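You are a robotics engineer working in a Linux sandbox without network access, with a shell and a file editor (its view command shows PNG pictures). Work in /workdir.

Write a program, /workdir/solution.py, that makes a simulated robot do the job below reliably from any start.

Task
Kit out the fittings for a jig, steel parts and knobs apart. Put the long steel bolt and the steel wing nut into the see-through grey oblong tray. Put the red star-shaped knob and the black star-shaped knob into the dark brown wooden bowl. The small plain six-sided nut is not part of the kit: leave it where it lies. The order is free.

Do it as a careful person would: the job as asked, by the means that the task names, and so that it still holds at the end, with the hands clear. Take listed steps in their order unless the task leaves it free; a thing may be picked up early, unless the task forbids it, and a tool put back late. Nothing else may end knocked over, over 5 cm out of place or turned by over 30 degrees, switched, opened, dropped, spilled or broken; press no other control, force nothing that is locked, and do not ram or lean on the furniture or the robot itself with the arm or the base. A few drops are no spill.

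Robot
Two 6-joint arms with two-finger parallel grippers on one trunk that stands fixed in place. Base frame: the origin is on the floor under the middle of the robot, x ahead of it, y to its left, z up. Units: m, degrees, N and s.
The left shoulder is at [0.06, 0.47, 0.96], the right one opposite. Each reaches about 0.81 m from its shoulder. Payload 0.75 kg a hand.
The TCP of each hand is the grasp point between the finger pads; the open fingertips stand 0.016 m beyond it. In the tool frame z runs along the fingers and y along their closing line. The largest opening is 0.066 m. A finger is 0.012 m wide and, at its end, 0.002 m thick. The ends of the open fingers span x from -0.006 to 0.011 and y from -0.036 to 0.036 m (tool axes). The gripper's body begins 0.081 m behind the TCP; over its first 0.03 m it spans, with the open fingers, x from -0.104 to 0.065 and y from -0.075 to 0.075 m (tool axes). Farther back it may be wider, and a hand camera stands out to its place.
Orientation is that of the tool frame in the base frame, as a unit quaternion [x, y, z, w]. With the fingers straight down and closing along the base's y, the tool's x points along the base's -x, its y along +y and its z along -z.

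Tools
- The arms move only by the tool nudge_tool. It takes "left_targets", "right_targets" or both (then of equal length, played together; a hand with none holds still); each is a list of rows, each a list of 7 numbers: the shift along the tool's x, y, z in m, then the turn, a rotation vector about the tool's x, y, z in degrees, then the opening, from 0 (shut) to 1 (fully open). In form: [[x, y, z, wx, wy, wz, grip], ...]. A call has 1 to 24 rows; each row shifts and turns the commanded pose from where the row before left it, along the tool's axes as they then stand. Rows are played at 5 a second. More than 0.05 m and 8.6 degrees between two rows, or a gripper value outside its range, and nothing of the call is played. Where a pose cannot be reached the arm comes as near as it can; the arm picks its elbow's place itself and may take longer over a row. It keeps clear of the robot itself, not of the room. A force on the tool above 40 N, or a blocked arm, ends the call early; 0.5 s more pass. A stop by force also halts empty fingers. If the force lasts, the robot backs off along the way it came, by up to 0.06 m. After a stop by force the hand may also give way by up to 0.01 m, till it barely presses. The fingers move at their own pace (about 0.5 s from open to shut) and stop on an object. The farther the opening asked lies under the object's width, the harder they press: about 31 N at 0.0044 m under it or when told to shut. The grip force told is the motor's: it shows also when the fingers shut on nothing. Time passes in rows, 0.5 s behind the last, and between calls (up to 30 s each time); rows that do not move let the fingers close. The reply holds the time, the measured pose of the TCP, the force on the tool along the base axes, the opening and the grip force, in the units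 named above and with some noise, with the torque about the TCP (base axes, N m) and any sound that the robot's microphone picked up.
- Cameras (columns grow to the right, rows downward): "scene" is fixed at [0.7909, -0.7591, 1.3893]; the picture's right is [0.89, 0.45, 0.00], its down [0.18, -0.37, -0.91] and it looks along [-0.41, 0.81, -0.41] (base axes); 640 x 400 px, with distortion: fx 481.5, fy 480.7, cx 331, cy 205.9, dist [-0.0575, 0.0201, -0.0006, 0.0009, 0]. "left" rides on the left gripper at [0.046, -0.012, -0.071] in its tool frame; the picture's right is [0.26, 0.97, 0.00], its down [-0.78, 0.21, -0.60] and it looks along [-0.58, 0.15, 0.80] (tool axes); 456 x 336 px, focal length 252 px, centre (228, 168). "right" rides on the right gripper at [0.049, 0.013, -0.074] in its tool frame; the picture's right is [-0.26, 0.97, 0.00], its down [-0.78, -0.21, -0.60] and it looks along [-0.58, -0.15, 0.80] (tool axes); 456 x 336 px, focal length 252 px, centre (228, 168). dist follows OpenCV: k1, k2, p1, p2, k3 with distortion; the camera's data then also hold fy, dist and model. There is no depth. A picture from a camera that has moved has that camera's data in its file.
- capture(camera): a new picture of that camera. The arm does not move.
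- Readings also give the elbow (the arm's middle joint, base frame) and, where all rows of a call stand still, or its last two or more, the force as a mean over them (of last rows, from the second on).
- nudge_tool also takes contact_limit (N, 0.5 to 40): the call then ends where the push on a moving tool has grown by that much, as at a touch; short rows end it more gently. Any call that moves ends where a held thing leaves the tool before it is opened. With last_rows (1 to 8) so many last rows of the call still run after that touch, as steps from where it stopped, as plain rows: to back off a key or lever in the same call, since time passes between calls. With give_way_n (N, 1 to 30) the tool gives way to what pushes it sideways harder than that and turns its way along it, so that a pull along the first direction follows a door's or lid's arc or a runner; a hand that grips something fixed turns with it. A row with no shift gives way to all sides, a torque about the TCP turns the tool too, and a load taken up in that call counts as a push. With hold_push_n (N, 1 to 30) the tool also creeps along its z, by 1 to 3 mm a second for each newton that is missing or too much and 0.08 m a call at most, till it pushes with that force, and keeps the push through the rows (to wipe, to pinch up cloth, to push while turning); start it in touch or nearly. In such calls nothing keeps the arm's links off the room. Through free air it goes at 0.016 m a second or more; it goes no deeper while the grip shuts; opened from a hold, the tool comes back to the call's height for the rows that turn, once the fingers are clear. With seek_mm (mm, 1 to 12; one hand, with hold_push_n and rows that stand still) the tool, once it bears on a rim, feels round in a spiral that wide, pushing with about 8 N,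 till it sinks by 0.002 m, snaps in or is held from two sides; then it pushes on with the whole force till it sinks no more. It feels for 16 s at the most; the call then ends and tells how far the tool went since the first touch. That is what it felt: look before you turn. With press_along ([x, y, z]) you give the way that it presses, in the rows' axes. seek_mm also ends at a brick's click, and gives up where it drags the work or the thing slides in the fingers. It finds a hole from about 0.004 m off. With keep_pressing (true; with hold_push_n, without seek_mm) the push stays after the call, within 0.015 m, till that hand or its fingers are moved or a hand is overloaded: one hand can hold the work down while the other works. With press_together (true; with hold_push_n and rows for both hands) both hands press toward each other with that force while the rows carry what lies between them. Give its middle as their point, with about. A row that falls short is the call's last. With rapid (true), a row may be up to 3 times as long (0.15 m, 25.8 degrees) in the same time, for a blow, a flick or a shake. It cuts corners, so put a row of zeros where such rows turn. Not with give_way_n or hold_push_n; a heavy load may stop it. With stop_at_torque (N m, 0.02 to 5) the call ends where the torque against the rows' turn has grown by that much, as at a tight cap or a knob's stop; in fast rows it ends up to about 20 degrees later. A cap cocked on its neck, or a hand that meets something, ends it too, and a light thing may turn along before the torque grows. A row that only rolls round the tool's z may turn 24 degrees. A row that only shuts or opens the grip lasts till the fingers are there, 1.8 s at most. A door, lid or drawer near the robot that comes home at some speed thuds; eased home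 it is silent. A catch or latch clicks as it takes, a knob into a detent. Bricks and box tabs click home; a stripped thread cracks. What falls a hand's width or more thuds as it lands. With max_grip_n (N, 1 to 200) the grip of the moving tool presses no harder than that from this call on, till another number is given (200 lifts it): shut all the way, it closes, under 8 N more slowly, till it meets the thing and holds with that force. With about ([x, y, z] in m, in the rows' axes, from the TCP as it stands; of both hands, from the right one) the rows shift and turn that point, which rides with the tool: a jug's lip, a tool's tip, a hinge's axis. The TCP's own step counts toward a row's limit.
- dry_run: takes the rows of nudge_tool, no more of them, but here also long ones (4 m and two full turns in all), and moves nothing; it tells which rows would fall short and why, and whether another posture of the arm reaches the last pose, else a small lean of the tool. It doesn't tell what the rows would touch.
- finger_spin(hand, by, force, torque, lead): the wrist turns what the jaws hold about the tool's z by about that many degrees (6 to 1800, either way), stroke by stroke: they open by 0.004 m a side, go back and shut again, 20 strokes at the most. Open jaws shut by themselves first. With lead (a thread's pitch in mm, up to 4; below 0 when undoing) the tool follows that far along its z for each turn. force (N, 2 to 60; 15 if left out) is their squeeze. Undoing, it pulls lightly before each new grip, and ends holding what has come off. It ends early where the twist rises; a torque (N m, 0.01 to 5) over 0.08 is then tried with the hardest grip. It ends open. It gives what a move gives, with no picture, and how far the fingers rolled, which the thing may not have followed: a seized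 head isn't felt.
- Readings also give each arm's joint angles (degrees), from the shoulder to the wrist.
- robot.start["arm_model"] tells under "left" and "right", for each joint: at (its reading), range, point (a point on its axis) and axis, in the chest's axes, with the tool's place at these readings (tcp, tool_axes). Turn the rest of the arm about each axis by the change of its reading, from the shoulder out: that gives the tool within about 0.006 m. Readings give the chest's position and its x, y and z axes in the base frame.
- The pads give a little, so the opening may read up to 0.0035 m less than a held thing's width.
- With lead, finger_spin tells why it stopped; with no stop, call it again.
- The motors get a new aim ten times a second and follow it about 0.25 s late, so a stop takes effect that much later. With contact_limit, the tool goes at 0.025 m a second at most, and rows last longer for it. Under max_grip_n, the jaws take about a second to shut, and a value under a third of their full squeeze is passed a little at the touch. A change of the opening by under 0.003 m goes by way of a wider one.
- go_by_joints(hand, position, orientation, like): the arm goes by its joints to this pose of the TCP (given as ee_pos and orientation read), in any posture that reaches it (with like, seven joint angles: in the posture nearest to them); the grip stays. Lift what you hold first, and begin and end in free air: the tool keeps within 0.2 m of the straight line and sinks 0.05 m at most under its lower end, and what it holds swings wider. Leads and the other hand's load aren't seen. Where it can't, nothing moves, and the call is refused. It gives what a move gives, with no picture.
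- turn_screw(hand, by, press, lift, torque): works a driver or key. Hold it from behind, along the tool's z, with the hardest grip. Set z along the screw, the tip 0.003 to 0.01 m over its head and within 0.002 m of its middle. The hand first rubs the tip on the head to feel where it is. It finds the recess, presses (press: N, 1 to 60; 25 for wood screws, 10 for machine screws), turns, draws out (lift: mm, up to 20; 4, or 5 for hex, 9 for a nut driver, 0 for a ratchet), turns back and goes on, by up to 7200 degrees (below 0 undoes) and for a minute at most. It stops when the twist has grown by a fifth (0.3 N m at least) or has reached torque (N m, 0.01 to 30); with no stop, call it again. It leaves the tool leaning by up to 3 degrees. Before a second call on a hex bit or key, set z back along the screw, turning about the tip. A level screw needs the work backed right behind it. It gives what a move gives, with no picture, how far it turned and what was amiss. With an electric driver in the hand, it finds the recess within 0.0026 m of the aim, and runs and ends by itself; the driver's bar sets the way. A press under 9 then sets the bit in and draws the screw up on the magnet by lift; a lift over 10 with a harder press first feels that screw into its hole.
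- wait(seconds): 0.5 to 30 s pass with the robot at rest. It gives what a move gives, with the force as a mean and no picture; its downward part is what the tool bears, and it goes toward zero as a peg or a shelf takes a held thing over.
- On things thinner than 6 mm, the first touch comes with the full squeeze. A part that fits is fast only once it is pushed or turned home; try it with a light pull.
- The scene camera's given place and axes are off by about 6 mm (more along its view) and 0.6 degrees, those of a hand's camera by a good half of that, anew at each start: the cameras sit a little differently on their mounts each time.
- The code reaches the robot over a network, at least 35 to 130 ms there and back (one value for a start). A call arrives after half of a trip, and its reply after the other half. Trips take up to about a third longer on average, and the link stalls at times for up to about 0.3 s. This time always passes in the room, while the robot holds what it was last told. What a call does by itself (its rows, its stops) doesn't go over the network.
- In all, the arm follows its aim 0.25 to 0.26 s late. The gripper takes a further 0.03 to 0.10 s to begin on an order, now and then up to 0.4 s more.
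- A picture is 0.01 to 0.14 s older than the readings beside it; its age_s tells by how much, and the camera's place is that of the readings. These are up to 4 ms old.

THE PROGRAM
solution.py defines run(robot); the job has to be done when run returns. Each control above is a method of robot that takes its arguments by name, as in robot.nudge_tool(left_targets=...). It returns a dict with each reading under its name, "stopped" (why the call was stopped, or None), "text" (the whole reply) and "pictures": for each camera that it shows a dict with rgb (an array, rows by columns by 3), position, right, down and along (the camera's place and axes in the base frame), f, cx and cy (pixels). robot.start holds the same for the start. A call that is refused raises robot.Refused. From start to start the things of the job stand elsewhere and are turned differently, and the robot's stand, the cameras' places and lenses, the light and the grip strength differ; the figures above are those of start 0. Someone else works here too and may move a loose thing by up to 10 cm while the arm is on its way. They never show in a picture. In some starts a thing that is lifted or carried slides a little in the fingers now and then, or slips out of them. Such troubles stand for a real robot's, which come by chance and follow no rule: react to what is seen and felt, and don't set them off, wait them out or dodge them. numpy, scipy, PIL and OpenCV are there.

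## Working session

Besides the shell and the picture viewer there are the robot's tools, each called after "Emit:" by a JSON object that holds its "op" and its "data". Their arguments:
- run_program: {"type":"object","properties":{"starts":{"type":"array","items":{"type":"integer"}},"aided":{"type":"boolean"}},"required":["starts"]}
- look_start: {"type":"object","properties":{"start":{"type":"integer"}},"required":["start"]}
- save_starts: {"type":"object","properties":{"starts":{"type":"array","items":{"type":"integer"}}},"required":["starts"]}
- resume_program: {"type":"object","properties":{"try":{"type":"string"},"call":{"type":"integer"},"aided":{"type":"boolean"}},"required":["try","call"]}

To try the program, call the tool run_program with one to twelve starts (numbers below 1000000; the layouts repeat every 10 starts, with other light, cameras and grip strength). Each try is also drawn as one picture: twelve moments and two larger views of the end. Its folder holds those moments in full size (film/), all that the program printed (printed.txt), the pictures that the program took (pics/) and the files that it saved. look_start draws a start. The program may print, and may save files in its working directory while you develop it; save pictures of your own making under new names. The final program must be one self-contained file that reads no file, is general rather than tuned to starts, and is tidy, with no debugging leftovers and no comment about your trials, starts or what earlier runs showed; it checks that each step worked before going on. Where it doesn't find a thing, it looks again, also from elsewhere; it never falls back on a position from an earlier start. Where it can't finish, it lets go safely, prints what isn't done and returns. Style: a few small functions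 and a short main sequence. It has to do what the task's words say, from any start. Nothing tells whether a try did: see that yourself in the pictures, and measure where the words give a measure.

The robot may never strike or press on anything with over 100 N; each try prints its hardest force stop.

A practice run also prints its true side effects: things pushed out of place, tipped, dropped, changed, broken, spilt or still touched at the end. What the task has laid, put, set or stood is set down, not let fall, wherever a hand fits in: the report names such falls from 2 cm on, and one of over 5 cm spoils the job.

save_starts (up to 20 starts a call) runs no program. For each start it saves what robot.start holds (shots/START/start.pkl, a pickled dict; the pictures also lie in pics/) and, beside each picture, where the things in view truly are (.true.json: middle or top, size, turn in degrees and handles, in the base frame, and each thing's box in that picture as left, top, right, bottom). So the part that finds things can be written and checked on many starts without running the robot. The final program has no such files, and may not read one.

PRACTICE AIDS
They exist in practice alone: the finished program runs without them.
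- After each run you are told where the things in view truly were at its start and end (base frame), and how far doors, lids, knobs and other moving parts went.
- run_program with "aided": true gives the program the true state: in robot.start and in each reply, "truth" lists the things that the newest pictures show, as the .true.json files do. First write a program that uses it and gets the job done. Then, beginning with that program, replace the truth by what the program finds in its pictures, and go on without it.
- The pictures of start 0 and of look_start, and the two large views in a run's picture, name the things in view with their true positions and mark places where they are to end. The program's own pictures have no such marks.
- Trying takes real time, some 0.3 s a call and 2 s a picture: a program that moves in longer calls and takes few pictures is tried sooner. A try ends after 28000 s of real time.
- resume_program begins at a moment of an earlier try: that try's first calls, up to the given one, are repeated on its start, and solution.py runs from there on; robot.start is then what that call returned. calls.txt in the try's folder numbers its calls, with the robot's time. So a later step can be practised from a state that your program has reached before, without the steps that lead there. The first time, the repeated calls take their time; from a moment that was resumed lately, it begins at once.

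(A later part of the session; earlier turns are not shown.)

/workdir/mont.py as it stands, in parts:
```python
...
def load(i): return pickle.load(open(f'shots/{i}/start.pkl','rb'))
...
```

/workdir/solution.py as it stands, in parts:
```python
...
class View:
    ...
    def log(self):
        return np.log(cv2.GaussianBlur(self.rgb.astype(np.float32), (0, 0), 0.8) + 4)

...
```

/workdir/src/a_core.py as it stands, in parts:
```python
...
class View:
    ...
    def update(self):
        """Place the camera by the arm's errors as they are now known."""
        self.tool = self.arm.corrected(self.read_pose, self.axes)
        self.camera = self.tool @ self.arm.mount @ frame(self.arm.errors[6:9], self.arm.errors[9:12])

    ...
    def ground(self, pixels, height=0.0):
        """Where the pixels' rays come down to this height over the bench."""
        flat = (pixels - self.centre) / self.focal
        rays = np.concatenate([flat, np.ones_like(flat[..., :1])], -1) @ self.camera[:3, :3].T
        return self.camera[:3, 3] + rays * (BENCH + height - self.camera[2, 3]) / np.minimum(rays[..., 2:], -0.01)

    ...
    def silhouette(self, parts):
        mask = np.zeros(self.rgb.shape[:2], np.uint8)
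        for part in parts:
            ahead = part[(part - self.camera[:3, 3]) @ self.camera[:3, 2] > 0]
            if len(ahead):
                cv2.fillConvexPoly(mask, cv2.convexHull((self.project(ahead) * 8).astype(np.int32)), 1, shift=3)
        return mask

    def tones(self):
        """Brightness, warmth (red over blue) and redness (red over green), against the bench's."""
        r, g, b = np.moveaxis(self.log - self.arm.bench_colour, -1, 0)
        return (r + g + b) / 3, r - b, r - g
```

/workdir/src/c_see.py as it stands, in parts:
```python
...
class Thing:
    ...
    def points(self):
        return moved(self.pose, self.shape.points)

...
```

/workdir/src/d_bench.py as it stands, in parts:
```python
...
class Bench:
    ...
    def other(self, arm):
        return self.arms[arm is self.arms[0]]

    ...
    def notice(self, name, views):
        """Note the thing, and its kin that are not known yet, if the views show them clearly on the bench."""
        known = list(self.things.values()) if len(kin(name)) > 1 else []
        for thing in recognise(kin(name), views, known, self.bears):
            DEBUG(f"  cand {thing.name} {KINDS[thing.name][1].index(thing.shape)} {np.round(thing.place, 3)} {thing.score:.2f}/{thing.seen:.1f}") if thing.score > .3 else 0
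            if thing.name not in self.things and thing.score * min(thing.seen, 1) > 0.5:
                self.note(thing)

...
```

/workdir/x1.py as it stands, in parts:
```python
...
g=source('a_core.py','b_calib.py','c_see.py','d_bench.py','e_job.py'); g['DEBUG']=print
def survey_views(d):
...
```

View /workdir/v/a.png

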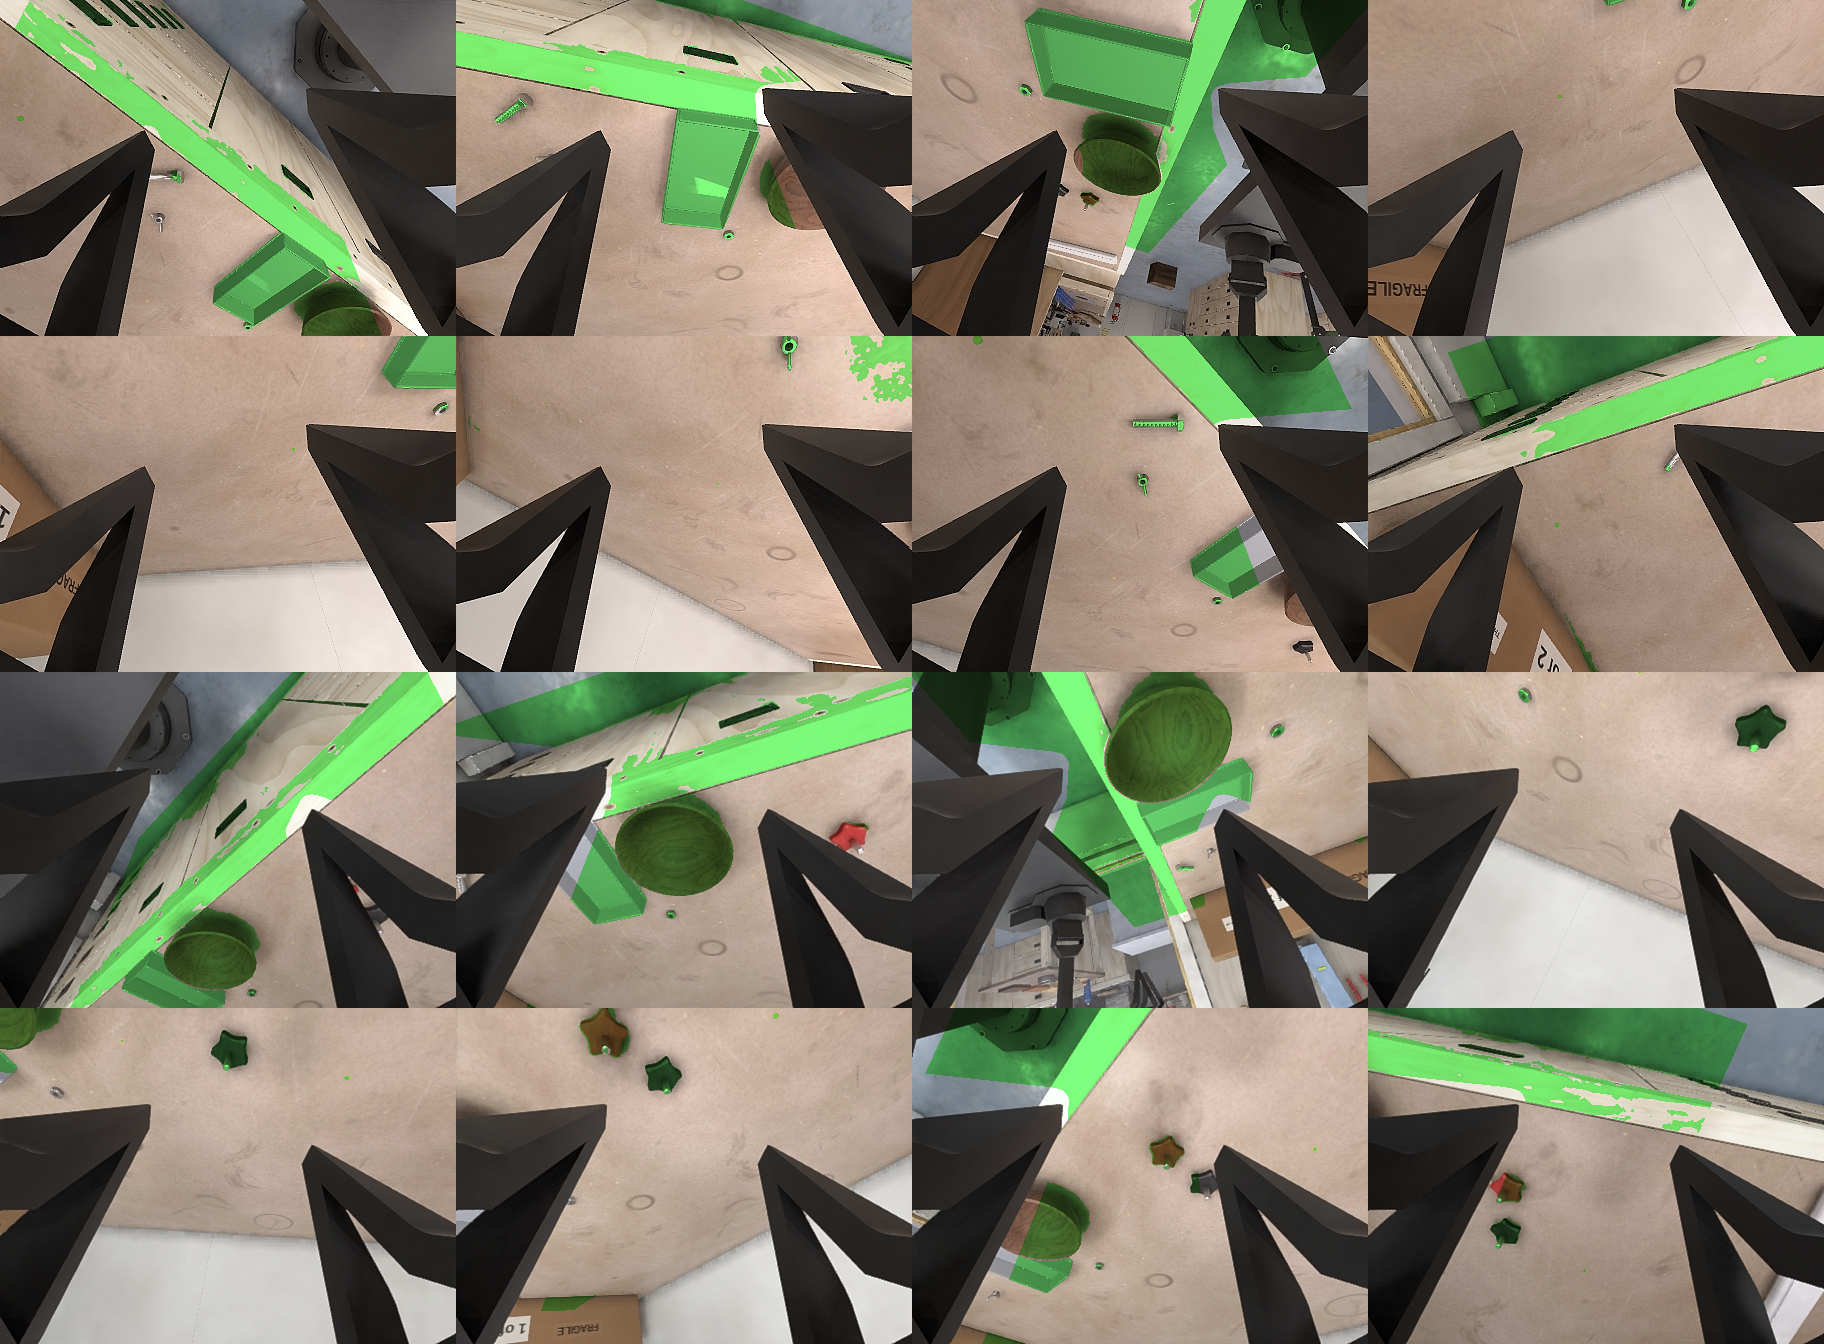

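View /workdir/v/b.png

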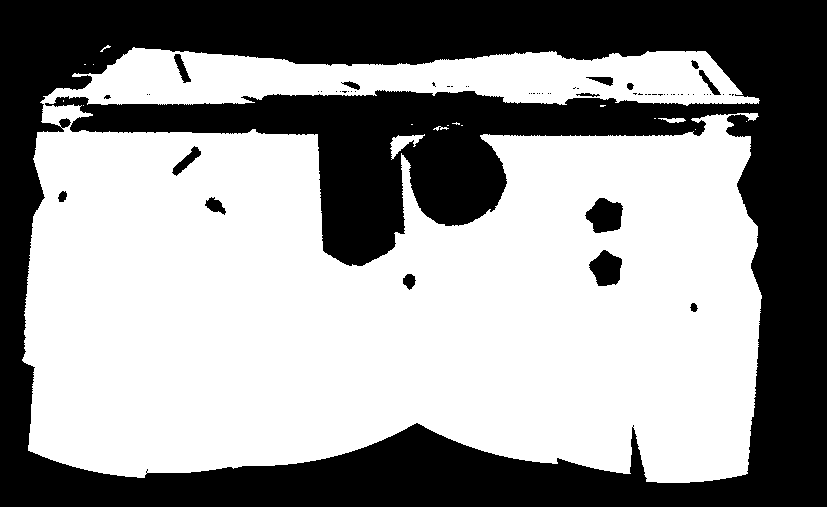

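```bash
cd /workdir && ls runs/035_start75/pics/*.png | xargs -n1 basename | sed 's/.png//;s/_right/r/;s/_left/l/' | tr '\n' ' '; cat > lg.py <<'EOF'
import sys,pickle,cv2,numpy as np
ims=[]
for s in sys.argv[2:]:
    d,ps=s.split(':'); L=pickle.load(open(f'runs/{d}/log.pkl','rb'))
    for p in ps.split(','):
        n,k,o=L[int(p)]; ims.append(cv2.putText(o['pictures'][k['camera']]['rgb'][...,::-1].copy(),f"{d[-2:]}:{p} {k['camera']}",(5,18),0,.6,(0,0,255),2))
while len(ims)%4: ims.append(ims[0]*0)
cv2.imwrite(f'v/{sys.argv[1]}.png',np.vstack([np.hstack(ims[i:i+4]) for i in range(0,len(ims),4)]))
EOF
python3 lg.py a 035_start75:42,45,53,56,59,64,67,70,173,176,179,187
```

```text
000l 000r 000_scene 002r 005r 007r 010r 012r 014r 017r 019r 023l 025l 028l 030l 033l 035l 037l 040l 050l 051r 053l 054r 064r 067r 071r 077r 080r 084r 090r 096r 099r 108r 110r 115r 119r 123r 126r 132r 135r 141r 147l 151l 155l 161l 166l 169l 176l 179l 183l 188l 192l 195l 202l 203r 205l 206r 208l 217l 221l 222r 225l 226r 228l 229r 232l 233r 240l 244l 256r 263r 264l 267r 268l 270r 271l 275r 276l 282r 285r 292l 298r 299l 301r 302l 304r 305l 314r 315l 321r 324r 333l 339r 344r 347r 353r 356r 359r 364r 367r 371r 377r 379r 382r 385r 389r 392r 398r 401r 407r 412l 416l 420l 426l 431l 435l 441l 444l 448l 453l 456l 459l 465r 471l 474l 
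```

View /workdir/v/a.png

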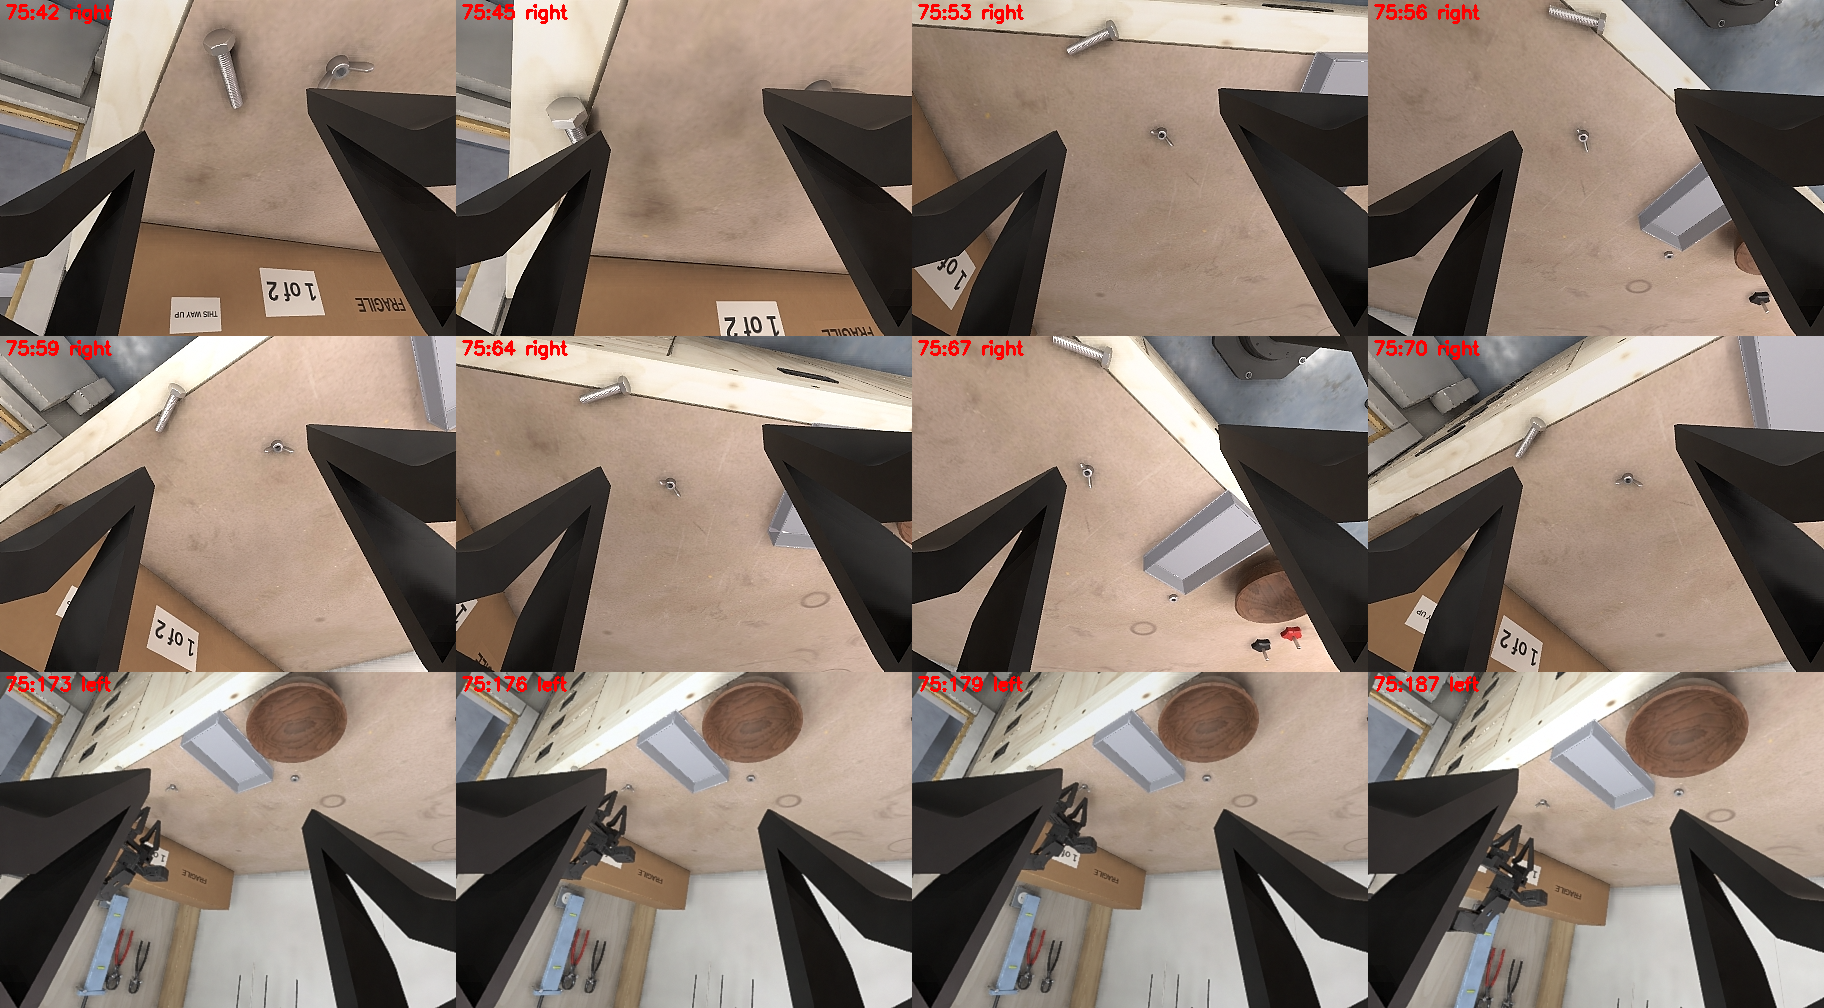

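```bash
cd /workdir && cat r8.py; echo -----; cat r9.py; echo -----; cat s1.py | head -40; ls runs/*/log.pkl | wc -l; ls runs/*/log.pkl | tr '\n' ' '; ls runs/*/cal.pkl | tr '\n' ' '; df -h /workdir | tail -1
```

```text
from replay import *
g=source('a_core.py','b_calib.py'); g['DEBUG']=lambda t:0
d,side,a,b=sys.argv[1:5]
L=pickle.load(open(f'runs/{d}/log.pkl','rb')); arm=g['Arm'](Fake(L[0][2]),side)
for i,(n,k,o) in enumerate(L):
    if not int(a)<=i<=int(b) or side+'_targets' not in k: continue
    arm.reply=o; J=arm.jacobian(); w=np.r_[o[side+'_wrist_force'],o[side+'_moment']]
    p=arm.read_pose(); q=np.delete(o[side+'_joint angles'],2)
    print(i,len(k[side+'_targets']),'D %.3f z %.3f'%(np.linalg.norm(arm.wrist(p)),p[2,3]),'q',q,'|F| %.0f'%np.linalg.norm(w[:3]),'tau',J.T@w,'smin %.3f'%np.linalg.svd(J)[1][-1],(o['stopped'] or '')[:18], 'backed' if 'back' in (o['stopped'] or '') else '')
-----
from replay import *
g=source('a_core.py','b_calib.py'); g['DEBUG']=lambda t:0
res={}
for d in sorted(glob.glob('runs/0[012]*_start*')):
    if d[5:8]<'008': continue
    try: L=pickle.load(open(d+'/log.pkl','rb'))
    except Exception: continue
    if not L[0][2]: continue
    for side in('right','left'):
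        arm=g['Arm'](Fake(L[0][2]),side); T=[]; M=[]
        for i,(n,k,o) in enumerate(L):
            if side+'_targets' not in k: continue
            arm.reply=o; J=arm.jacobian(); w=np.r_[o[side+'_wrist_force'],o[side+'_moment']]; D=np.linalg.norm(arm.wrist(arm.read_pose()))
            t=J.T@w
            if D<.575 and abs(o[side+'_joint angles'][4])<20: T.append(abs(2*t[2]-t[1]-t[4]))
            M.append((np.linalg.norm(w[:3]),D,bool(o['stopped'])))
        M=np.array(M); res.setdefault((int(d.split('start')[1]),side),[]).append('%.1f(F%.0f D%.3f s%d)'%(np.percentile(T,90),M[:,0].max(),M[:,1].max(),M[:,2].sum()))
for k in sorted(res,key=lambda k:-float(res[k][0][:3])): print(k,*res[k])
-----
from replay import *
import cv2,re
g=source('a_core.py','b_calib.py','c_see.py'); g['DEBUG']=lambda t:0
seen=set(); ds=[]
for d in sorted(glob.glob('runs/0[012]*_start*'))[::-1]:
    s=d.split('start')[1]
    if d[5:8]<'008' or d[5:8] in('016','017','018','024') or s in seen: continue
    try: txt=open(d+'/printed.txt').read(); open(d+'/log.pkl')
    except Exception: continue
    m=re.search(r'(?:true|truly)',txt); seen.add(s); ds.append(d)
for d in ds[int(sys.argv[1])::2]:
    try: arms,V=load(g,d)
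    except Exception as e: print(d,'ERR',e); continue
    for a in arms.values():
        a.bench_colour=np.median(np.vstack([v.log[v.on_bench] for v in V[:16] if v.arm is a]),0)
    out=[]
    for v in V:
        wood=(g['brown'](v)[0]>.5)&v.on_bench
        n,lab,st,_=cv2.connectedComponentsWithStats(cv2.morphologyEx(wood.astype(np.uint8),cv2.MORPH_OPEN,g['disc'](3)))
        if n<2 or st[1:,4].max()<2500: out.append('.'); continue
        k=1+st[1:,4].argmax(); hull=cv2.convexHull(np.argwhere(lab==k)[:,::-1].astype(np.int32))
        m=cv2.erode(cv2.fillConvexPoly(np.zeros(wood.shape,np.uint8),hull,1),g['disc'](4))>0
        r=v.tones()[2][m&v.free]
        out.append('%.2f'%r.max() if r.max()<.6 else '[%d/%d]'%((r>.6).sum(),(r>.7).sum()))
    print(d[5:],' '.join(x for x in out if x!='.'),flush=True)
89
runs/002_start0/log.pkl runs/003_start0/log.pkl runs/003_start4/log.pkl runs/003_start7/log.pkl runs/004_start4/log.pkl runs/004_start6/log.pkl runs/005_start0/log.pkl runs/005_start1/log.pkl runs/005_start14/log.pkl runs/005_start2/log.pkl runs/005_start3/log.pkl runs/005_start5/log.pkl runs/005_start6/log.pkl runs/005_start7/log.pkl runs/005_start8/log.pkl runs/005_start9/log.pkl runs/006_start20/log.pkl runs/007_start21/log.pkl runs/007_start22/log.pkl runs/007_start23/log.pkl runs/007_start24/log.pkl runs/008_start22/log.pkl runs/008_start27/log.pkl runs/009_start25/log.pkl runs/009_start26/log.pkl runs/009_start28/log.pkl runs/009_start29/log.pkl runs/010_start30/log.pkl runs/010_start31/log.pkl runs/010_start33/log.pkl runs/010_start35/log.pkl runs/010_start36/log.pkl runs/010_start37/log.pkl runs/011_start3/log.pkl runs/011_start4/log.pkl runs/011_start6/log.pkl runs/012_start38/log.pkl runs/012_start39/log.pkl runs/012_start40/log.pkl runs/012_start43/log.pkl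 runs/012_start44/log.pkl runs/012_start45/log.pkl runs/012_start47/log.pkl runs/013_start41/log.pkl runs/014_start1/log.pkl runs/014_start2/log.pkl runs/014_start5/log.pkl runs/014_start8/log.pkl runs/019_start48/log.pkl runs/019_start50/log.pkl runs/019_start52/log.pkl runs/020_start12/log.pkl runs/020_start2/log.pkl runs/020_start22/log.pkl runs/020_start32/log.pkl runs/020_start42/log.pkl runs/020_start52/log.pkl runs/021_start10/log.pkl runs/021_start11/log.pkl runs/021_start13/log.pkl runs/021_start14/log.pkl runs/021_start15/log.pkl runs/021_start32/log.pkl runs/022_start0/log.pkl runs/022_start3/log.pkl runs/022_start5/log.pkl runs/022_start7/log.pkl runs/022_start8/log.pkl runs/022_start9/log.pkl runs/023_start1/log.pkl runs/023_start17/log.pkl runs/023_start2/log.pkl runs/023_start7/log.pkl runs/024_start13/log.pkl runs/024_start2/log.pkl runs/024_start3/log.pkl runs/025_start13/log.pkl runs/025_start2/log.pkl runs/025_start3/log.pkl runs/025_start32/log.pkl runs/026_start12/log.pkl runs/026_start2/log.pkl runs/028_start54/log.pkl runs/030_start54/log.pkl runs/031_start54/log.pkl runs/035_start64/log.pkl runs/035_start70/log.pkl runs/035_start75/log.pkl runs/035_start78/log.pkl runs/005_start0/cal.pkl runs/005_start1/cal.pkl runs/005_start14/cal.pkl runs/005_start2/cal.pkl runs/005_start3/cal.pkl runs/005_start5/cal.pkl runs/005_start6/cal.pkl runs/005_start7/cal.pkl runs/005_start8/cal.pkl runs/005_start9/cal.pkl runs/006_start20/cal.pkl runs/007_start21/cal.pkl runs/007_start22/cal.pkl runs/007_start23/cal.pkl runs/007_start24/cal.pkl runs/008_start22/cal.pkl runs/008_start25/cal.pkl runs/008_start26/cal.pkl runs/008_start27/cal.pkl runs/009_start25/cal.pkl runs/009_start26/cal.pkl runs/009_start28/cal.pkl runs/009_start29/cal.pkl runs/010_start30/cal.pkl runs/010_start31/cal.pkl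 runs/010_start32/cal.pkl runs/010_start33/cal.pkl runs/010_start34/cal.pkl runs/010_start35/cal.pkl runs/010_start36/cal.pkl runs/010_start37/cal.pkl runs/012_start45/cal.pkl runs/012_start46/cal.pkl runs/012_start47/cal.pkl runs/013_start41/cal.pkl runs/014_start1/cal.pkl runs/014_start2/cal.pkl runs/014_start8/cal.pkl runs/019_start50/cal.pkl runs/019_start52/cal.pkl /dev/vda        252G  5.0G   77G   7% /
```

```bash
cd /workdir && cat > x2.py <<'EOF'
from x1 import *
import os
g['DEBUG']=lambda t:0
SET='012_start38 012_start39 012_start40 012_start43 012_start44 012_start45 012_start47 013_start41 019_start48 019_start50 020_start12 020_start42 020_start52 021_start10 021_start11 021_start13 021_start14 021_start15 021_start32 022_start0 022_start3 022_start5 022_start7 022_start8 022_start9 023_start1 023_start17 023_start2 028_start54 035_start64 035_start70 035_start75 035_start78 010_start36 009_start26 009_start25 010_start35'.split()
def bench(d):
    d='runs/'+d; L,rb,arms,V=survey_views(d)
    if not os.path.exists(d+'/cal2.pkl'):
        g['calibrate'](list(arms.values()),V); pickle.dump({h:(a.errors,a.tips) for h,a in arms.items()},open(d+'/cal2.pkl','wb'))
    for h,(e,t) in pickle.load(open(d+'/cal2.pkl','rb')).items(): arms[h].errors,arms[h].tips=e,t
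    for v in V: v.update()
    B=g['Bench'].__new__(g['Bench']); B.arms=list(arms.values()); B.things={}; B.hints={}; B.views=V; B.L=L; B.rb=rb; B.byside=arms
    B.front,B.right,B.left=g['extent'](V)
    return B
def later(B,calls=None):
    n_=0
    for i,(n,k,o) in enumerate(B.L):
        if i and 'left_ee_pos' in o:
            for a in B.arms: a.reply=o
        if n=='capture' and k['camera']!='scene':
            n_+=1
            if n_>16 and (calls is None or i in calls):
                B.rb.next=o; a=B.byside[k['camera']]; v=g['View'](a,B.other(a)); v.call=i; yield v
def spots(v): return v.ground(np.stack(np.meshgrid(np.arange(456),np.arange(336)),-1))
if __name__=='__main__':
  for d in SET[int(sys.argv[1])::2]:
    B=bench(d); B.notice('tray',B.views); B.notice('bowl',B.views); tray=B.things['tray']; S=[];T=[]
    for v in B.views+list(later(B)):
        t=np.stack(v.tones(),-1); sp=spots(v); ok=v.log()[...,0]<np.log(242)
        tr=v.silhouette([tray.points()]); bo=v.silhouette([B.things['bowl'].points()])
        m=v.on_bench&(abs(sp[...,0]-B.front+.022)<.012)&(cv2.dilate(tr|bo,g['disc'](8))==0)&ok
        if m.sum()>300: S.append(np.median(t[m],0))
        m=v.on_bench&(cv2.erode(tr,g['disc'](4))>0)&(bo==0)&ok
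        if m.sum()>800 and np.median(t[m],0)[1]<-.1: T.append(np.r_[np.median(t[m],0),np.percentile(t[m][:,0],85)])
    S,T=np.array(S),np.array(T); q=lambda a:np.percentile(a,[0,50,100])
    print(d[4:],'strip light',q(S[:,0]),'warm',q(S[:,1]),'red',q(S[:,2]),'| tray light',q(T[:,0]),'warm',q(T[:,1]),'red',q(T[:,2]),flush=True)
EOF
export OMP_NUM_THREADS=1 OPENBLAS_NUM_THREADS=1
(timeout 570 python3 x2.py 0 > x2a.txt 2>&1 &) ; timeout 570 python3 x2.py 1 > x2b.txt 2>&1; sleep 8; cat x2a.txt x2b.txt
```

```text
start38 strip light [0.22 0.4  0.43] warm [-0.21 -0.19 -0.09] red [-0.14 -0.13 -0.08] | tray light [-0.33  0.09  0.18] warm [-0.29 -0.27 -0.26] red [-0.13 -0.12 -0.12]
start40 strip light [0.41 0.41 0.41] warm [-0.16 -0.16 -0.16] red [-0.11 -0.11 -0.11] | tray light [-0.31 -0.07  0.15] warm [-0.26 -0.23 -0.22] red [-0.12 -0.1  -0.1 ]
start44 strip light [0.26 0.28 0.31] warm [-0.13 -0.12 -0.11] red [-0.1  -0.09 -0.09] | tray light [-0.09  0.05  0.18] warm [-0.28 -0.25 -0.24] red [-0.13 -0.11 -0.1 ]
start47 strip light [0.28 0.32 0.39] warm [-0.21 -0.19 -0.14] red [-0.14 -0.13 -0.11] | tray light [-0.15  0.12  0.3 ] warm [-0.27 -0.24 -0.23] red [-0.13 -0.11 -0.1 ]
start48 strip light [0.31 0.35 0.4 ] warm [-0.21 -0.17 -0.09] red [-0.14 -0.12 -0.08] | tray light [-0.15  0.1   0.23] warm [-0.29 -0.28 -0.27] red [-0.13 -0.12 -0.12]
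start12 strip light [0.2  0.28 0.5 ] warm [-0.18 -0.1  -0.09] red [-0.11 -0.08 -0.08] | tray light [-0.1   0.05  0.2 ] warm [-0.28 -0.26 -0.25] red [-0.13 -0.11 -0.1 ]
start52 strip light [0.29 0.32 0.35] warm [-0.16 -0.11 -0.1 ] red [-0.11 -0.09 -0.09] | tray light [-0.2  -0.04  0.09] warm [-0.26 -0.24 -0.23] red [-0.13 -0.1  -0.1 ]
Traceback (most recent call last):
  File "/workdir/x2.py", line 35, in <module>
    print(d[4:],'strip light',q(S[:,0]),'warm',q(S[:,1]),'red',q(S[:,2]),'| tray light',q(T[:,0]),'warm',q(T[:,1]),'red',q(T[:,2]),flush=True)
                                ~^^^^^
IndexError: too many indices for array: array is 1-dimensional, but 2 were indexed
start39 strip light [0.14 0.31 0.48] warm [-0.28 -0.17 -0.1 ] red [-0.16 -0.13 -0.08] | tray light [-0.24  0.03  0.14] warm [-0.28 -0.24 -0.22] red [-0.14 -0.1  -0.09]
start43 strip light [0.32 0.39 0.47] warm [-0.13 -0.11 -0.08] red [-0.09 -0.08 -0.07] | tray light [-0.38 -0.05  0.05] warm [-0.27 -0.24 -0.23] red [-0.12 -0.11 -0.1 ]
start45 strip light [0.14 0.35 0.43] warm [-0.17 -0.1  -0.06] red [-0.11 -0.08 -0.05] | tray light [-0.19  0.    0.2 ] warm [-0.27 -0.26 -0.25] red [-0.12 -0.12 -0.11]
start41 strip light [0.41 0.47 0.55] warm [-0.16 -0.14 -0.1 ] red [-0.11 -0.1  -0.08] | tray light [-0.33 -0.    0.14] warm [-0.27 -0.24 -0.22] red [-0.12 -0.11 -0.1 ]
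start50 strip light [0.23 0.31 0.33] warm [-0.24 -0.19 -0.16] red [-0.13 -0.12 -0.1 ] | tray light [-0.46 -0.07  0.1 ] warm [-0.26 -0.23 -0.23] red [-0.12 -0.1  -0.1 ]
start42 strip light [0.22 0.33 0.35] warm [-0.22 -0.09 -0.07] red [-0.12 -0.07 -0.06] | tray light [-0.19 -0.01  0.06] warm [-0.27 -0.23 -0.22] red [-0.12 -0.11 -0.1 ]
start10 strip light [0.35 0.37 0.39] warm [-0.23 -0.19 -0.15] red [-0.13 -0.12 -0.1 ] | tray light [-0.41 -0.08  0.  ] warm [-0.24 -0.22 -0.21] red [-0.11 -0.11 -0.1 ]
start13 strip light [0.24 0.32 0.39] warm [-0.19 -0.1  -0.07] red [-0.12 -0.08 -0.07] | tray light [-0.26 -0.04  0.08] warm [-0.26 -0.23 -0.22] red [-0.12 -0.11 -0.1 ]
start15 strip light [0.23 0.35 0.41] warm [-0.11 -0.09 -0.06] red [-0.08 -0.07 -0.06] | tray light [-0.4  -0.    0.18] warm [-0.27 -0.27 -0.25] red [-0.12 -0.12 -0.11]
start0 strip light [0.32 0.37 0.37] warm [-0.15 -0.15 -0.13] red [-0.11 -0.11 -0.1 ] | tray light [-0.37 -0.04  0.14] warm [-0.27 -0.23 -0.22] red [-0.13 -0.11 -0.1 ]
start5 strip light [0.17 0.23 0.31] warm [-0.17 -0.09 -0.05] red [-0.1  -0.06 -0.06] | tray light [-0.33  0.07  0.23] warm [-0.28 -0.26 -0.25] red [-0.13 -0.12 -0.11]
start8 strip light [0.27 0.39 0.45] warm [-0.19 -0.19 -0.14] red [-0.1  -0.1  -0.09] | tray light [-0.2   0.06  0.31] warm [-0.28 -0.27 -0.24] red [-0.13 -0.13 -0.11]
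start1 strip light [0.41 0.46 0.54] warm [-0.19 -0.13 -0.1 ] red [-0.13 -0.1  -0.09] | tray light [-0.49  0.01  0.25] warm [-0.29 -0.25 -0.23] red [-0.13 -0.11 -0.1 ]
start2 strip light [0.31 0.33 0.35] warm [-0.26 -0.16 -0.15] red [-0.16 -0.12 -0.12] | tray light [-0.15 -0.01  0.16] warm [-0.28 -0.25 -0.23] red [-0.14 -0.12 -0.1 ]
start64 strip light [0.29 0.37 0.52] warm [-0.12 -0.1  -0.07] red [-0.08 -0.07 -0.06] | tray light [-0.14 -0.02  0.15] warm [-0.28 -0.25 -0.23] red [-0.13 -0.11 -0.1 ]
start75 strip light [0.19 0.28 0.38] warm [-0.21 -0.11 -0.07] red [-0.12 -0.08 -0.07] | tray light [-0.32  0.05  0.22] warm [-0.27 -0.26 -0.24] red [-0.12 -0.11 -0.11]
start36 strip light [0.2  0.36 0.48] warm [-0.2  -0.14 -0.11] red [-0.14 -0.1  -0.09] | tray light [-0.2   0.08  0.21] warm [-0.29 -0.28 -0.25] red [-0.13 -0.12 -0.1 ]
start25 strip light [0.18 0.39 0.48] warm [-0.19 -0.13 -0.09] red [-0.11 -0.09 -0.08] | tray light [-0.33 -0.01  0.19] warm [-0.26 -0.26 -0.24] red [-0.12 -0.11 -0.11]
```

```bash
cd /workdir && cat > x3.py <<'EOF'
from x2 import *
B=bench('035_start75'); ims=[]
allowed=lambda p:p[0]>B.front-0.04 and B.right+.02<p[1]<B.left-.02
for v in later(B,(45,53,56,59,64,67,70,75)):
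    r=g['recognise'](g['kin']('bolt'),[v],[],allowed)
    print(v.call,[(t.name,np.round(t.place[:3]*[1000,1000,57.3]).tolist(),round(float(t.score),2),round(float(t.seen),1)) for t in r if t.score>.2])
    a,t=g['evidence'](v,'steel'); im=np.uint8(np.dstack([a*255,a*255,a*255+(1-t)*80]))
    for th in r:
        if th.score>.3:
            c,_=cv2.findContours(v.silhouette([g['moved'](th.pose,p) for p in th.shape.parts]),0,1); cv2.drawContours(im,c,-1,(0,255,0),1)
    ims.append(im)
cv2.imwrite('v/a.png',np.vstack([np.hstack(ims[i:i+4]) for i in range(0,len(ims),4)]))
EOF
python3 x3.py
```

```text
45 [('bolt', [437.0, -392.0, 89.0], 0.5, 0.4)]
53 [('wing nut', [547.0, -299.0, 54.0], 0.7, 1.0), ('bolt', [438.0, -381.0, 294.0], 0.55, 1.0), ('wing nut', [435.0, -242.0, 89.0], 0.27, 1.0)]
56 [('wing nut', [546.0, -301.0, 57.0], 0.74, 1.0), ('bolt', [437.0, -382.0, 295.0], 0.55, 1.0), ('wing nut', [620.0, -119.0, 63.0], 0.53, 1.0), ('bolt', [430.0, -219.0, 214.0], 0.57, 0.1)]
59 [('wing nut', [547.0, -300.0, 57.0], 0.67, 1.0), ('bolt', [438.0, -381.0, 294.0], 0.52, 1.0)]
64 [('wing nut', [547.0, -300.0, 57.0], 0.65, 1.0), ('wing nut', [623.0, -121.0, 50.0], 0.55, 1.0), ('bolt', [438.0, -386.0, 102.0], 0.51, 1.0)]
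67 [('wing nut', [547.0, -300.0, 57.0], 0.73, 1.0), ('bolt', [439.0, -383.0, 294.0], 0.54, 1.0), ('wing nut', [621.0, -119.0, 63.0], 0.53, 1.0), ('wing nut', [440.0, -132.0, 300.0], 0.4, 0.6), ('bolt', [436.0, -116.0, 280.0], 0.4, 0.4)]
70 [('wing nut', [547.0, -300.0, 54.0], 0.66, 1.0), ('bolt', [440.0, -385.0, 101.0], 0.51, 1.0)]
75 []
```

View /workdir/v/a.png

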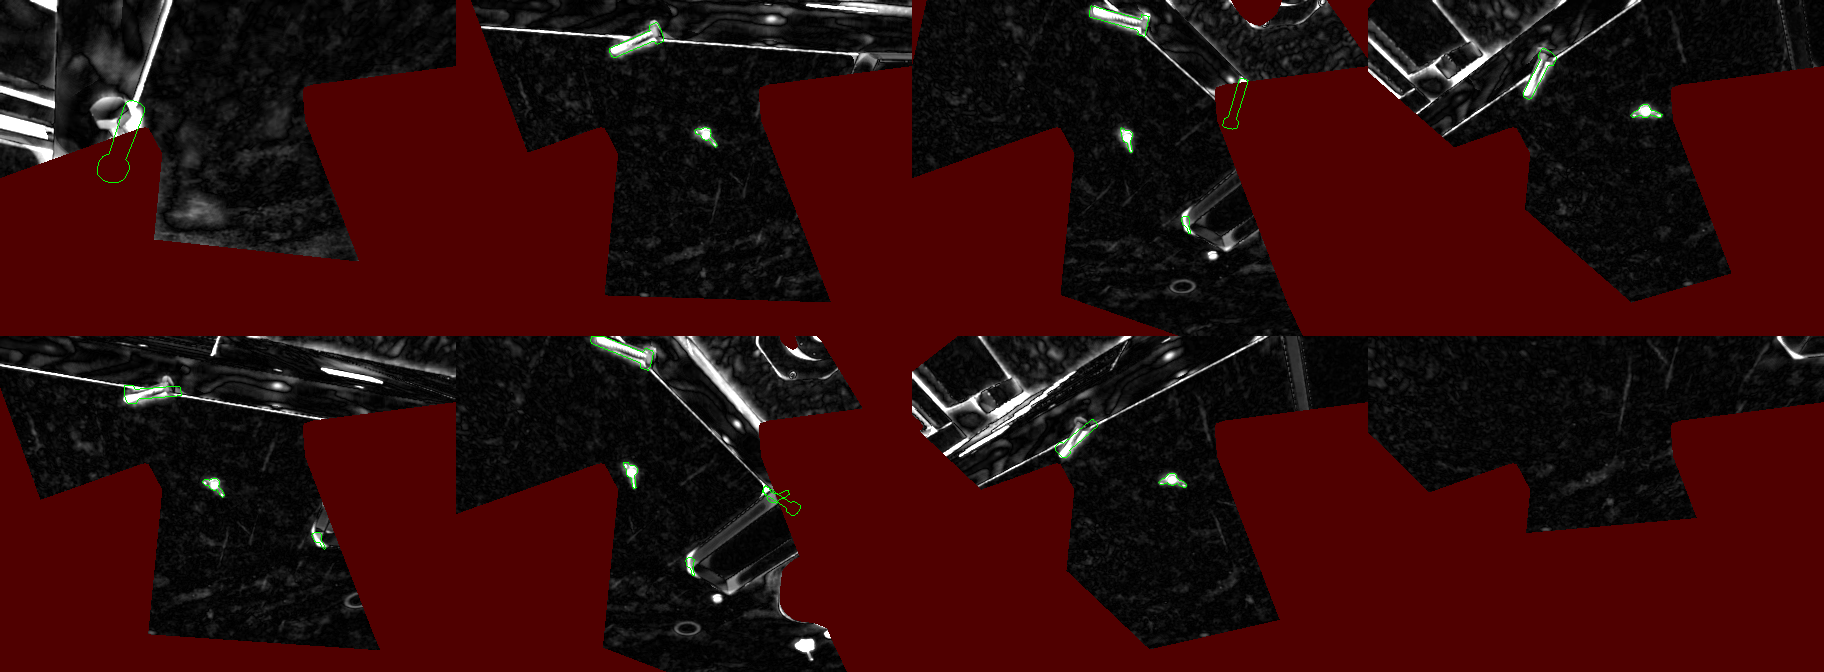

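```bash
cd /workdir && cat > x4.py <<'EOF'
from x2 import *
for d in SET[int(sys.argv[1])::4]:
    B=bench(d); S=[];E=[]
    for v in B.views+list(later(B)):
        a,t=g['evidence'](v,'steel'); sp=spots(v); near=(np.linalg.norm(sp-v.camera[:3,3],axis=-1)<.4)&v.free
        light=v.tones()[0]
        b=np.round((sp[...,0]-B.front)*1000).astype(int)+70; m=near&(b>=0)&(b<90)
        n=np.bincount(b[m],minlength=90)
        if n[55:80].min()<60: continue
        p=np.bincount(b[m],a[m],90)/(n+1e-6); k=55+p[55:80].argmax(); w=np.nonzero(p[55:80]>.5*p[k])[0]+55
        S.append((k-70,w.min()-70,w.max()-70,p[k]))
        l=np.bincount(b[m],light[m],90)/(n+1e-6)
        if n[5:50].min()>40: E.append(5+np.diff(l[5:50]).argmax()-70)
    S=np.array(S); print(d[4:],'front %.3f'%B.front,len(S),'peak',np.percentile(S[:,0],[0,10,50,90,100]),'lo',np.percentile(S[:,1],[0,50]),'hi',np.percentile(S[:,2],[50,100]),'amp %.2f'%np.median(S[:,3]),'edge',np.percentile(E,[25,50,75]) if E else '',flush=True)
EOF
export OMP_NUM_THREADS=1 OPENBLAS_NUM_THREADS=1
(timeout 570 python3 x4.py 0 > x2a.txt 2>&1 &) ; timeout 570 python3 x4.py 3 > x2b.txt 2>&1; sleep 20; cat x2a.txt x2b.txt
```

```text
start38 front 0.331 18 peak [-2. -1.  1.  2.  2.] lo [-15.   0.] hi [2. 8.] amp 0.55 edge [-40.75 -38.   -37.  ]
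start44 front 0.327 20 peak [-5.  -4.1  3.   7.1  9. ] lo [-9.  2.] hi [3.5 9. ] amp 0.42 edge [-47. -41. -36.]
start48 front 0.331 18 peak [-2.  -1.   0.   1.3  2. ] lo [-15.   -0.5] hi [1. 7.] amp 0.52 edge [-39.75 -38.   -38.  ]
start52 front 0.336 10 peak [-6.  -5.1  3.   8.1  9. ] lo [-9. -2.] hi [5.5 9. ] amp 0.27 edge [-45.5  -39.5  -37.25]
start14 front 0.329 20 peak [-6.  -6.   4.   6.1  8. ] lo [-15.    2.5] hi [4.5 9. ] amp 0.34 edge [-48.  -41.  -38.5]
start3 front 0.338 10 peak [0. 0. 0. 1. 1.] lo [-1.  -0.5] hi [1. 2.] amp 0.54 edge [-60.  -56.  -47.5]
start9 front 0.339 13 peak [-1. -1.  0.  0.  1.] lo [-3. -1.] hi [0. 2.] amp 0.39 edge [-48. -47. -46.]
start54 front 0.329 20 peak [-5.  -4.   2.5  6.2  8. ] lo [-14.   2.] hi [3. 9.] amp 0.45 edge [-47.5 -42.  -38.5]
start78 front 0.331 17 peak [-2. -1.  1.  2.  2.] lo [-3.  0.] hi [2. 3.] amp 0.69 edge [-40.5 -37.  -36.5]
start43 front 0.338 10 peak [0.  0.  0.5 1.1 2. ] lo [0. 0.] hi [1. 2.] amp 0.43 edge [-44.5 -44.  -41.5]
start41 front 0.336 21 peak [-2. -1.  0.  2.  2.] lo [-4. -1.] hi [1. 3.] amp 0.80 edge [-40.5 -38.  -37.5]
start42 front 0.336 10 peak [-5.  -4.1  4.   9.   9. ] lo [-12.  -1.] hi [6. 9.] amp 0.24 edge [-44.75 -40.5  -37.  ]
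start13 front 0.336 10 peak [0. 0. 1. 2. 2.] lo [-1.   0.5] hi [2. 3.] amp 0.33 edge [-47.  -46.  -42.5]
start0 front 0.331 10 peak [-2.  -2.   0.5  4.   4. ] lo [-2.  -0.5] hi [1.5 5. ] amp 0.30 edge [-45.  -41.  -40.5]
start8 front 0.330 20 peak [-15.  -2.   1.   2.   2.] lo [-15.   -1.5] hi [2. 9.] amp 0.41 edge [-39. -38. -37.]
start2 front 0.338 10 peak [-8.  -7.1  3.   9.   9. ] lo [-15.  -2.] hi [5. 9.] amp 0.18 edge [-45.75 -41.   -37.75]
start75 front 0.440 55 peak [-4.  -3.  -1.   1.6  2. ] lo [-15.  -3.] hi [0. 7.] amp 0.52 edge [-50.  -41.5 -40. ]
start25 front 0.441 20 peak [-7.  -4.3 -1.5  1.   1. ] lo [-15.  -4.] hi [0. 2.] amp 0.51 edge [-57. -43. -41.]
```

```bash
cd /workdir && grep -v "    go " runs/035_start70/printed.txt | cut -c1-150 | head -40; grep -h -E "follow (tray|bowl)" runs/02[0-9]*/printed.txt runs/03*/printed.txt | python3 -c "
import sys,re,numpy as np
for l in sys.stdin:
    m=re.search(r'follow (\w+) \[(.*?)\] (\S+)/(\S+)',l); v=np.array(m[2].split(),float); s=np.hypot(*v[:2])+abs(v[2])/57.3*100
    if s>10: print(m[1],v[:3],'%.0f'%s,m[3],m[4])
"
```

```text
[34 46s] extent 0.331 -0.535 0.578
[34 46s]   cand tray 0 [ 0.588 -0.162 -0.269  0.   ] 0.94/1.5
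[34 46s]   cand bowl 0 [0.518 0.06  0.    0.   ] 0.96/2.6
[34 46s]   cand red knob 0 [0.455 0.203 0.    0.   ] 0.78/3.0
[34 46s]   cand black knob 0 [0.729 0.207 0.    0.   ] 0.76/2.7
[34 46s]   cand nut 0 [ 0.738 -0.063  0.     0.   ] 0.80/3.0
[34 46s]   cand bolt 0 [ 0.491 -0.334  5.51   0.   ] 0.69/3.0
[34 46s]   cand wing nut 0 [ 0.573 -0.275  1.821  0.   ] 0.63/2.8
[34 46s]  grasp bolt right margin 3 tilt 20 heading -42 yaw 316 open 0.066 D 0.455
[34 46s]   way left [0.39 0.04 1.19] gap 0.190
[42 66s]   follow tray [ 5.1  1.9 -1.1  0. ] 0.94/1.0
[43 66s]   follow bolt [ 4.4 -0.9 -2.1  0. ] 0.64/1.0
[45 69s]   follow tray [ 5.1  1.3 -2.5  0. ] 0.94/1.0
[46 69s]   follow bolt [ 2.2 -2.2 -0.7  0. ] 0.63/1.0
[48 70s]   follow tray [ 6.4  0.  -2.9  0. ] 0.94/1.0
[49 70s]   follow bolt [ 0.9 -0.4  0.7  0. ] 0.63/1.0
[51 72s]   follow tray [ 5.1  0.6 -2.1  0. ] 0.94/1.0
[52 72s]   follow bolt [0. 0. 0. 0.] 0.64/1.0
[53 74s]  gripped bolt 0.0085 22.9 at [ 5.1  0.1 10.3]
[53 74s]  release cost 6.2 tilt 20 load [-0.035  0.01   0.012] bottom 0.004 D 0.549 back 0.000 wide 0.004
[53 74s]   way left [0.39 0.04 1.19] gap 0.143
[58 84s]   follow tray [ 5.1  0.  -2.9  0. ] 0.95/0.9
[61 87s]   follow tray [ 5.1 -1.3 -1.8  0. ] 0.97/0.7
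[65 93s]   way left [0.36 0.06 1.19] gap 0.162
[70 98s]   follow tray [ 3.9  1.3 -0.7  0. ] 0.93/0.9
[70 98s]   inside bolt 0 [ 0.546 -0.159  0.923  0.002] 0.51/1.0 [array([-6., -4.,  2.])]
[70 98s]  grasp wing nut right margin 3 tilt 22 heading 96 yaw 104 open 0.066 D 0.559
[70 98s]   way left [0.39 0.04 1.19] gap 0.131
[76 106s]   follow tray [ 1.3  0.6 -1.4  0. ] 0.93/1.0
[77 106s]   follow wing nut [ 0.  -0.5 -2.9  0. ] 0.76/1.0
[79 108s]   follow tray [ 0.   0.  -2.1  0. ] 0.93/1.0
[80 108s]   follow wing nut [0.  0.5 0.  0. ] 0.76/1.0
[82 110s]   follow tray [ 0.6  0.  -2.1  0. ] 0.94/1.0
[83 110s]   follow wing nut [ 0.  -0.5  0.   0. ] 0.73/1.0
[85 112s]   follow tray [ 1.3 -0.6 -2.5  0. ] 0.94/1.0
[86 112s]   follow wing nut [ 0.5 -0.5  1.4  0. ] 0.63/1.0
[87 114s]  gripped wing nut 0.0117 23.1 at [ 6.1  0.3 12. ]
[87 114s]  release cost 7.0 tilt 24 load [0.003 0.012 0.013] bottom 0.004 D 0.569 back 0.008 wide -0.003
[87 114s]   way left [0.39 0.04 1.19] gap 0.155
[92 122s]   follow tray [ 1.3 -1.3 -1.4  0. ] 0.94/0.9
tray [ 2.6  5.1 -2.9] 11 0.89 1.0
tray [ 5.1 -2.6 -2.9] 11 0.91 1.0
tray [ 5.1  0.  -4.3] 13 0.91 1.0
tray [ 4.5 -3.2 -3.9] 12 0.94 0.9
tray [ 5.1 -3.9 -3.2] 12 0.96 0.6
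tray [ 2.6 -1.3 -4.3] 10 0.95 0.9
tray [7.1 0.6 2.1] 11 0.94 1.0
tray [ 2.6  3.2 -4.3] 12 0.91 1.0
tray [ 5.1  3.9 -2.1] 10 0.92 0.5
tray [ 6.4  0.  -2.9] 11 0.94 1.0
tray [ 5.1  0.  -2.9] 10 0.95 0.9
tray [-25.7   2.6  -0.7] 27 0.57 1.0
tray [27.  -1.3  0. ] 27 0.95 1.0
tray [ 1.9 -7.1  2.1] 11 0.93 0.7
tray [ 3.9 -5.1 -2.1] 10 0.97 0.5
```

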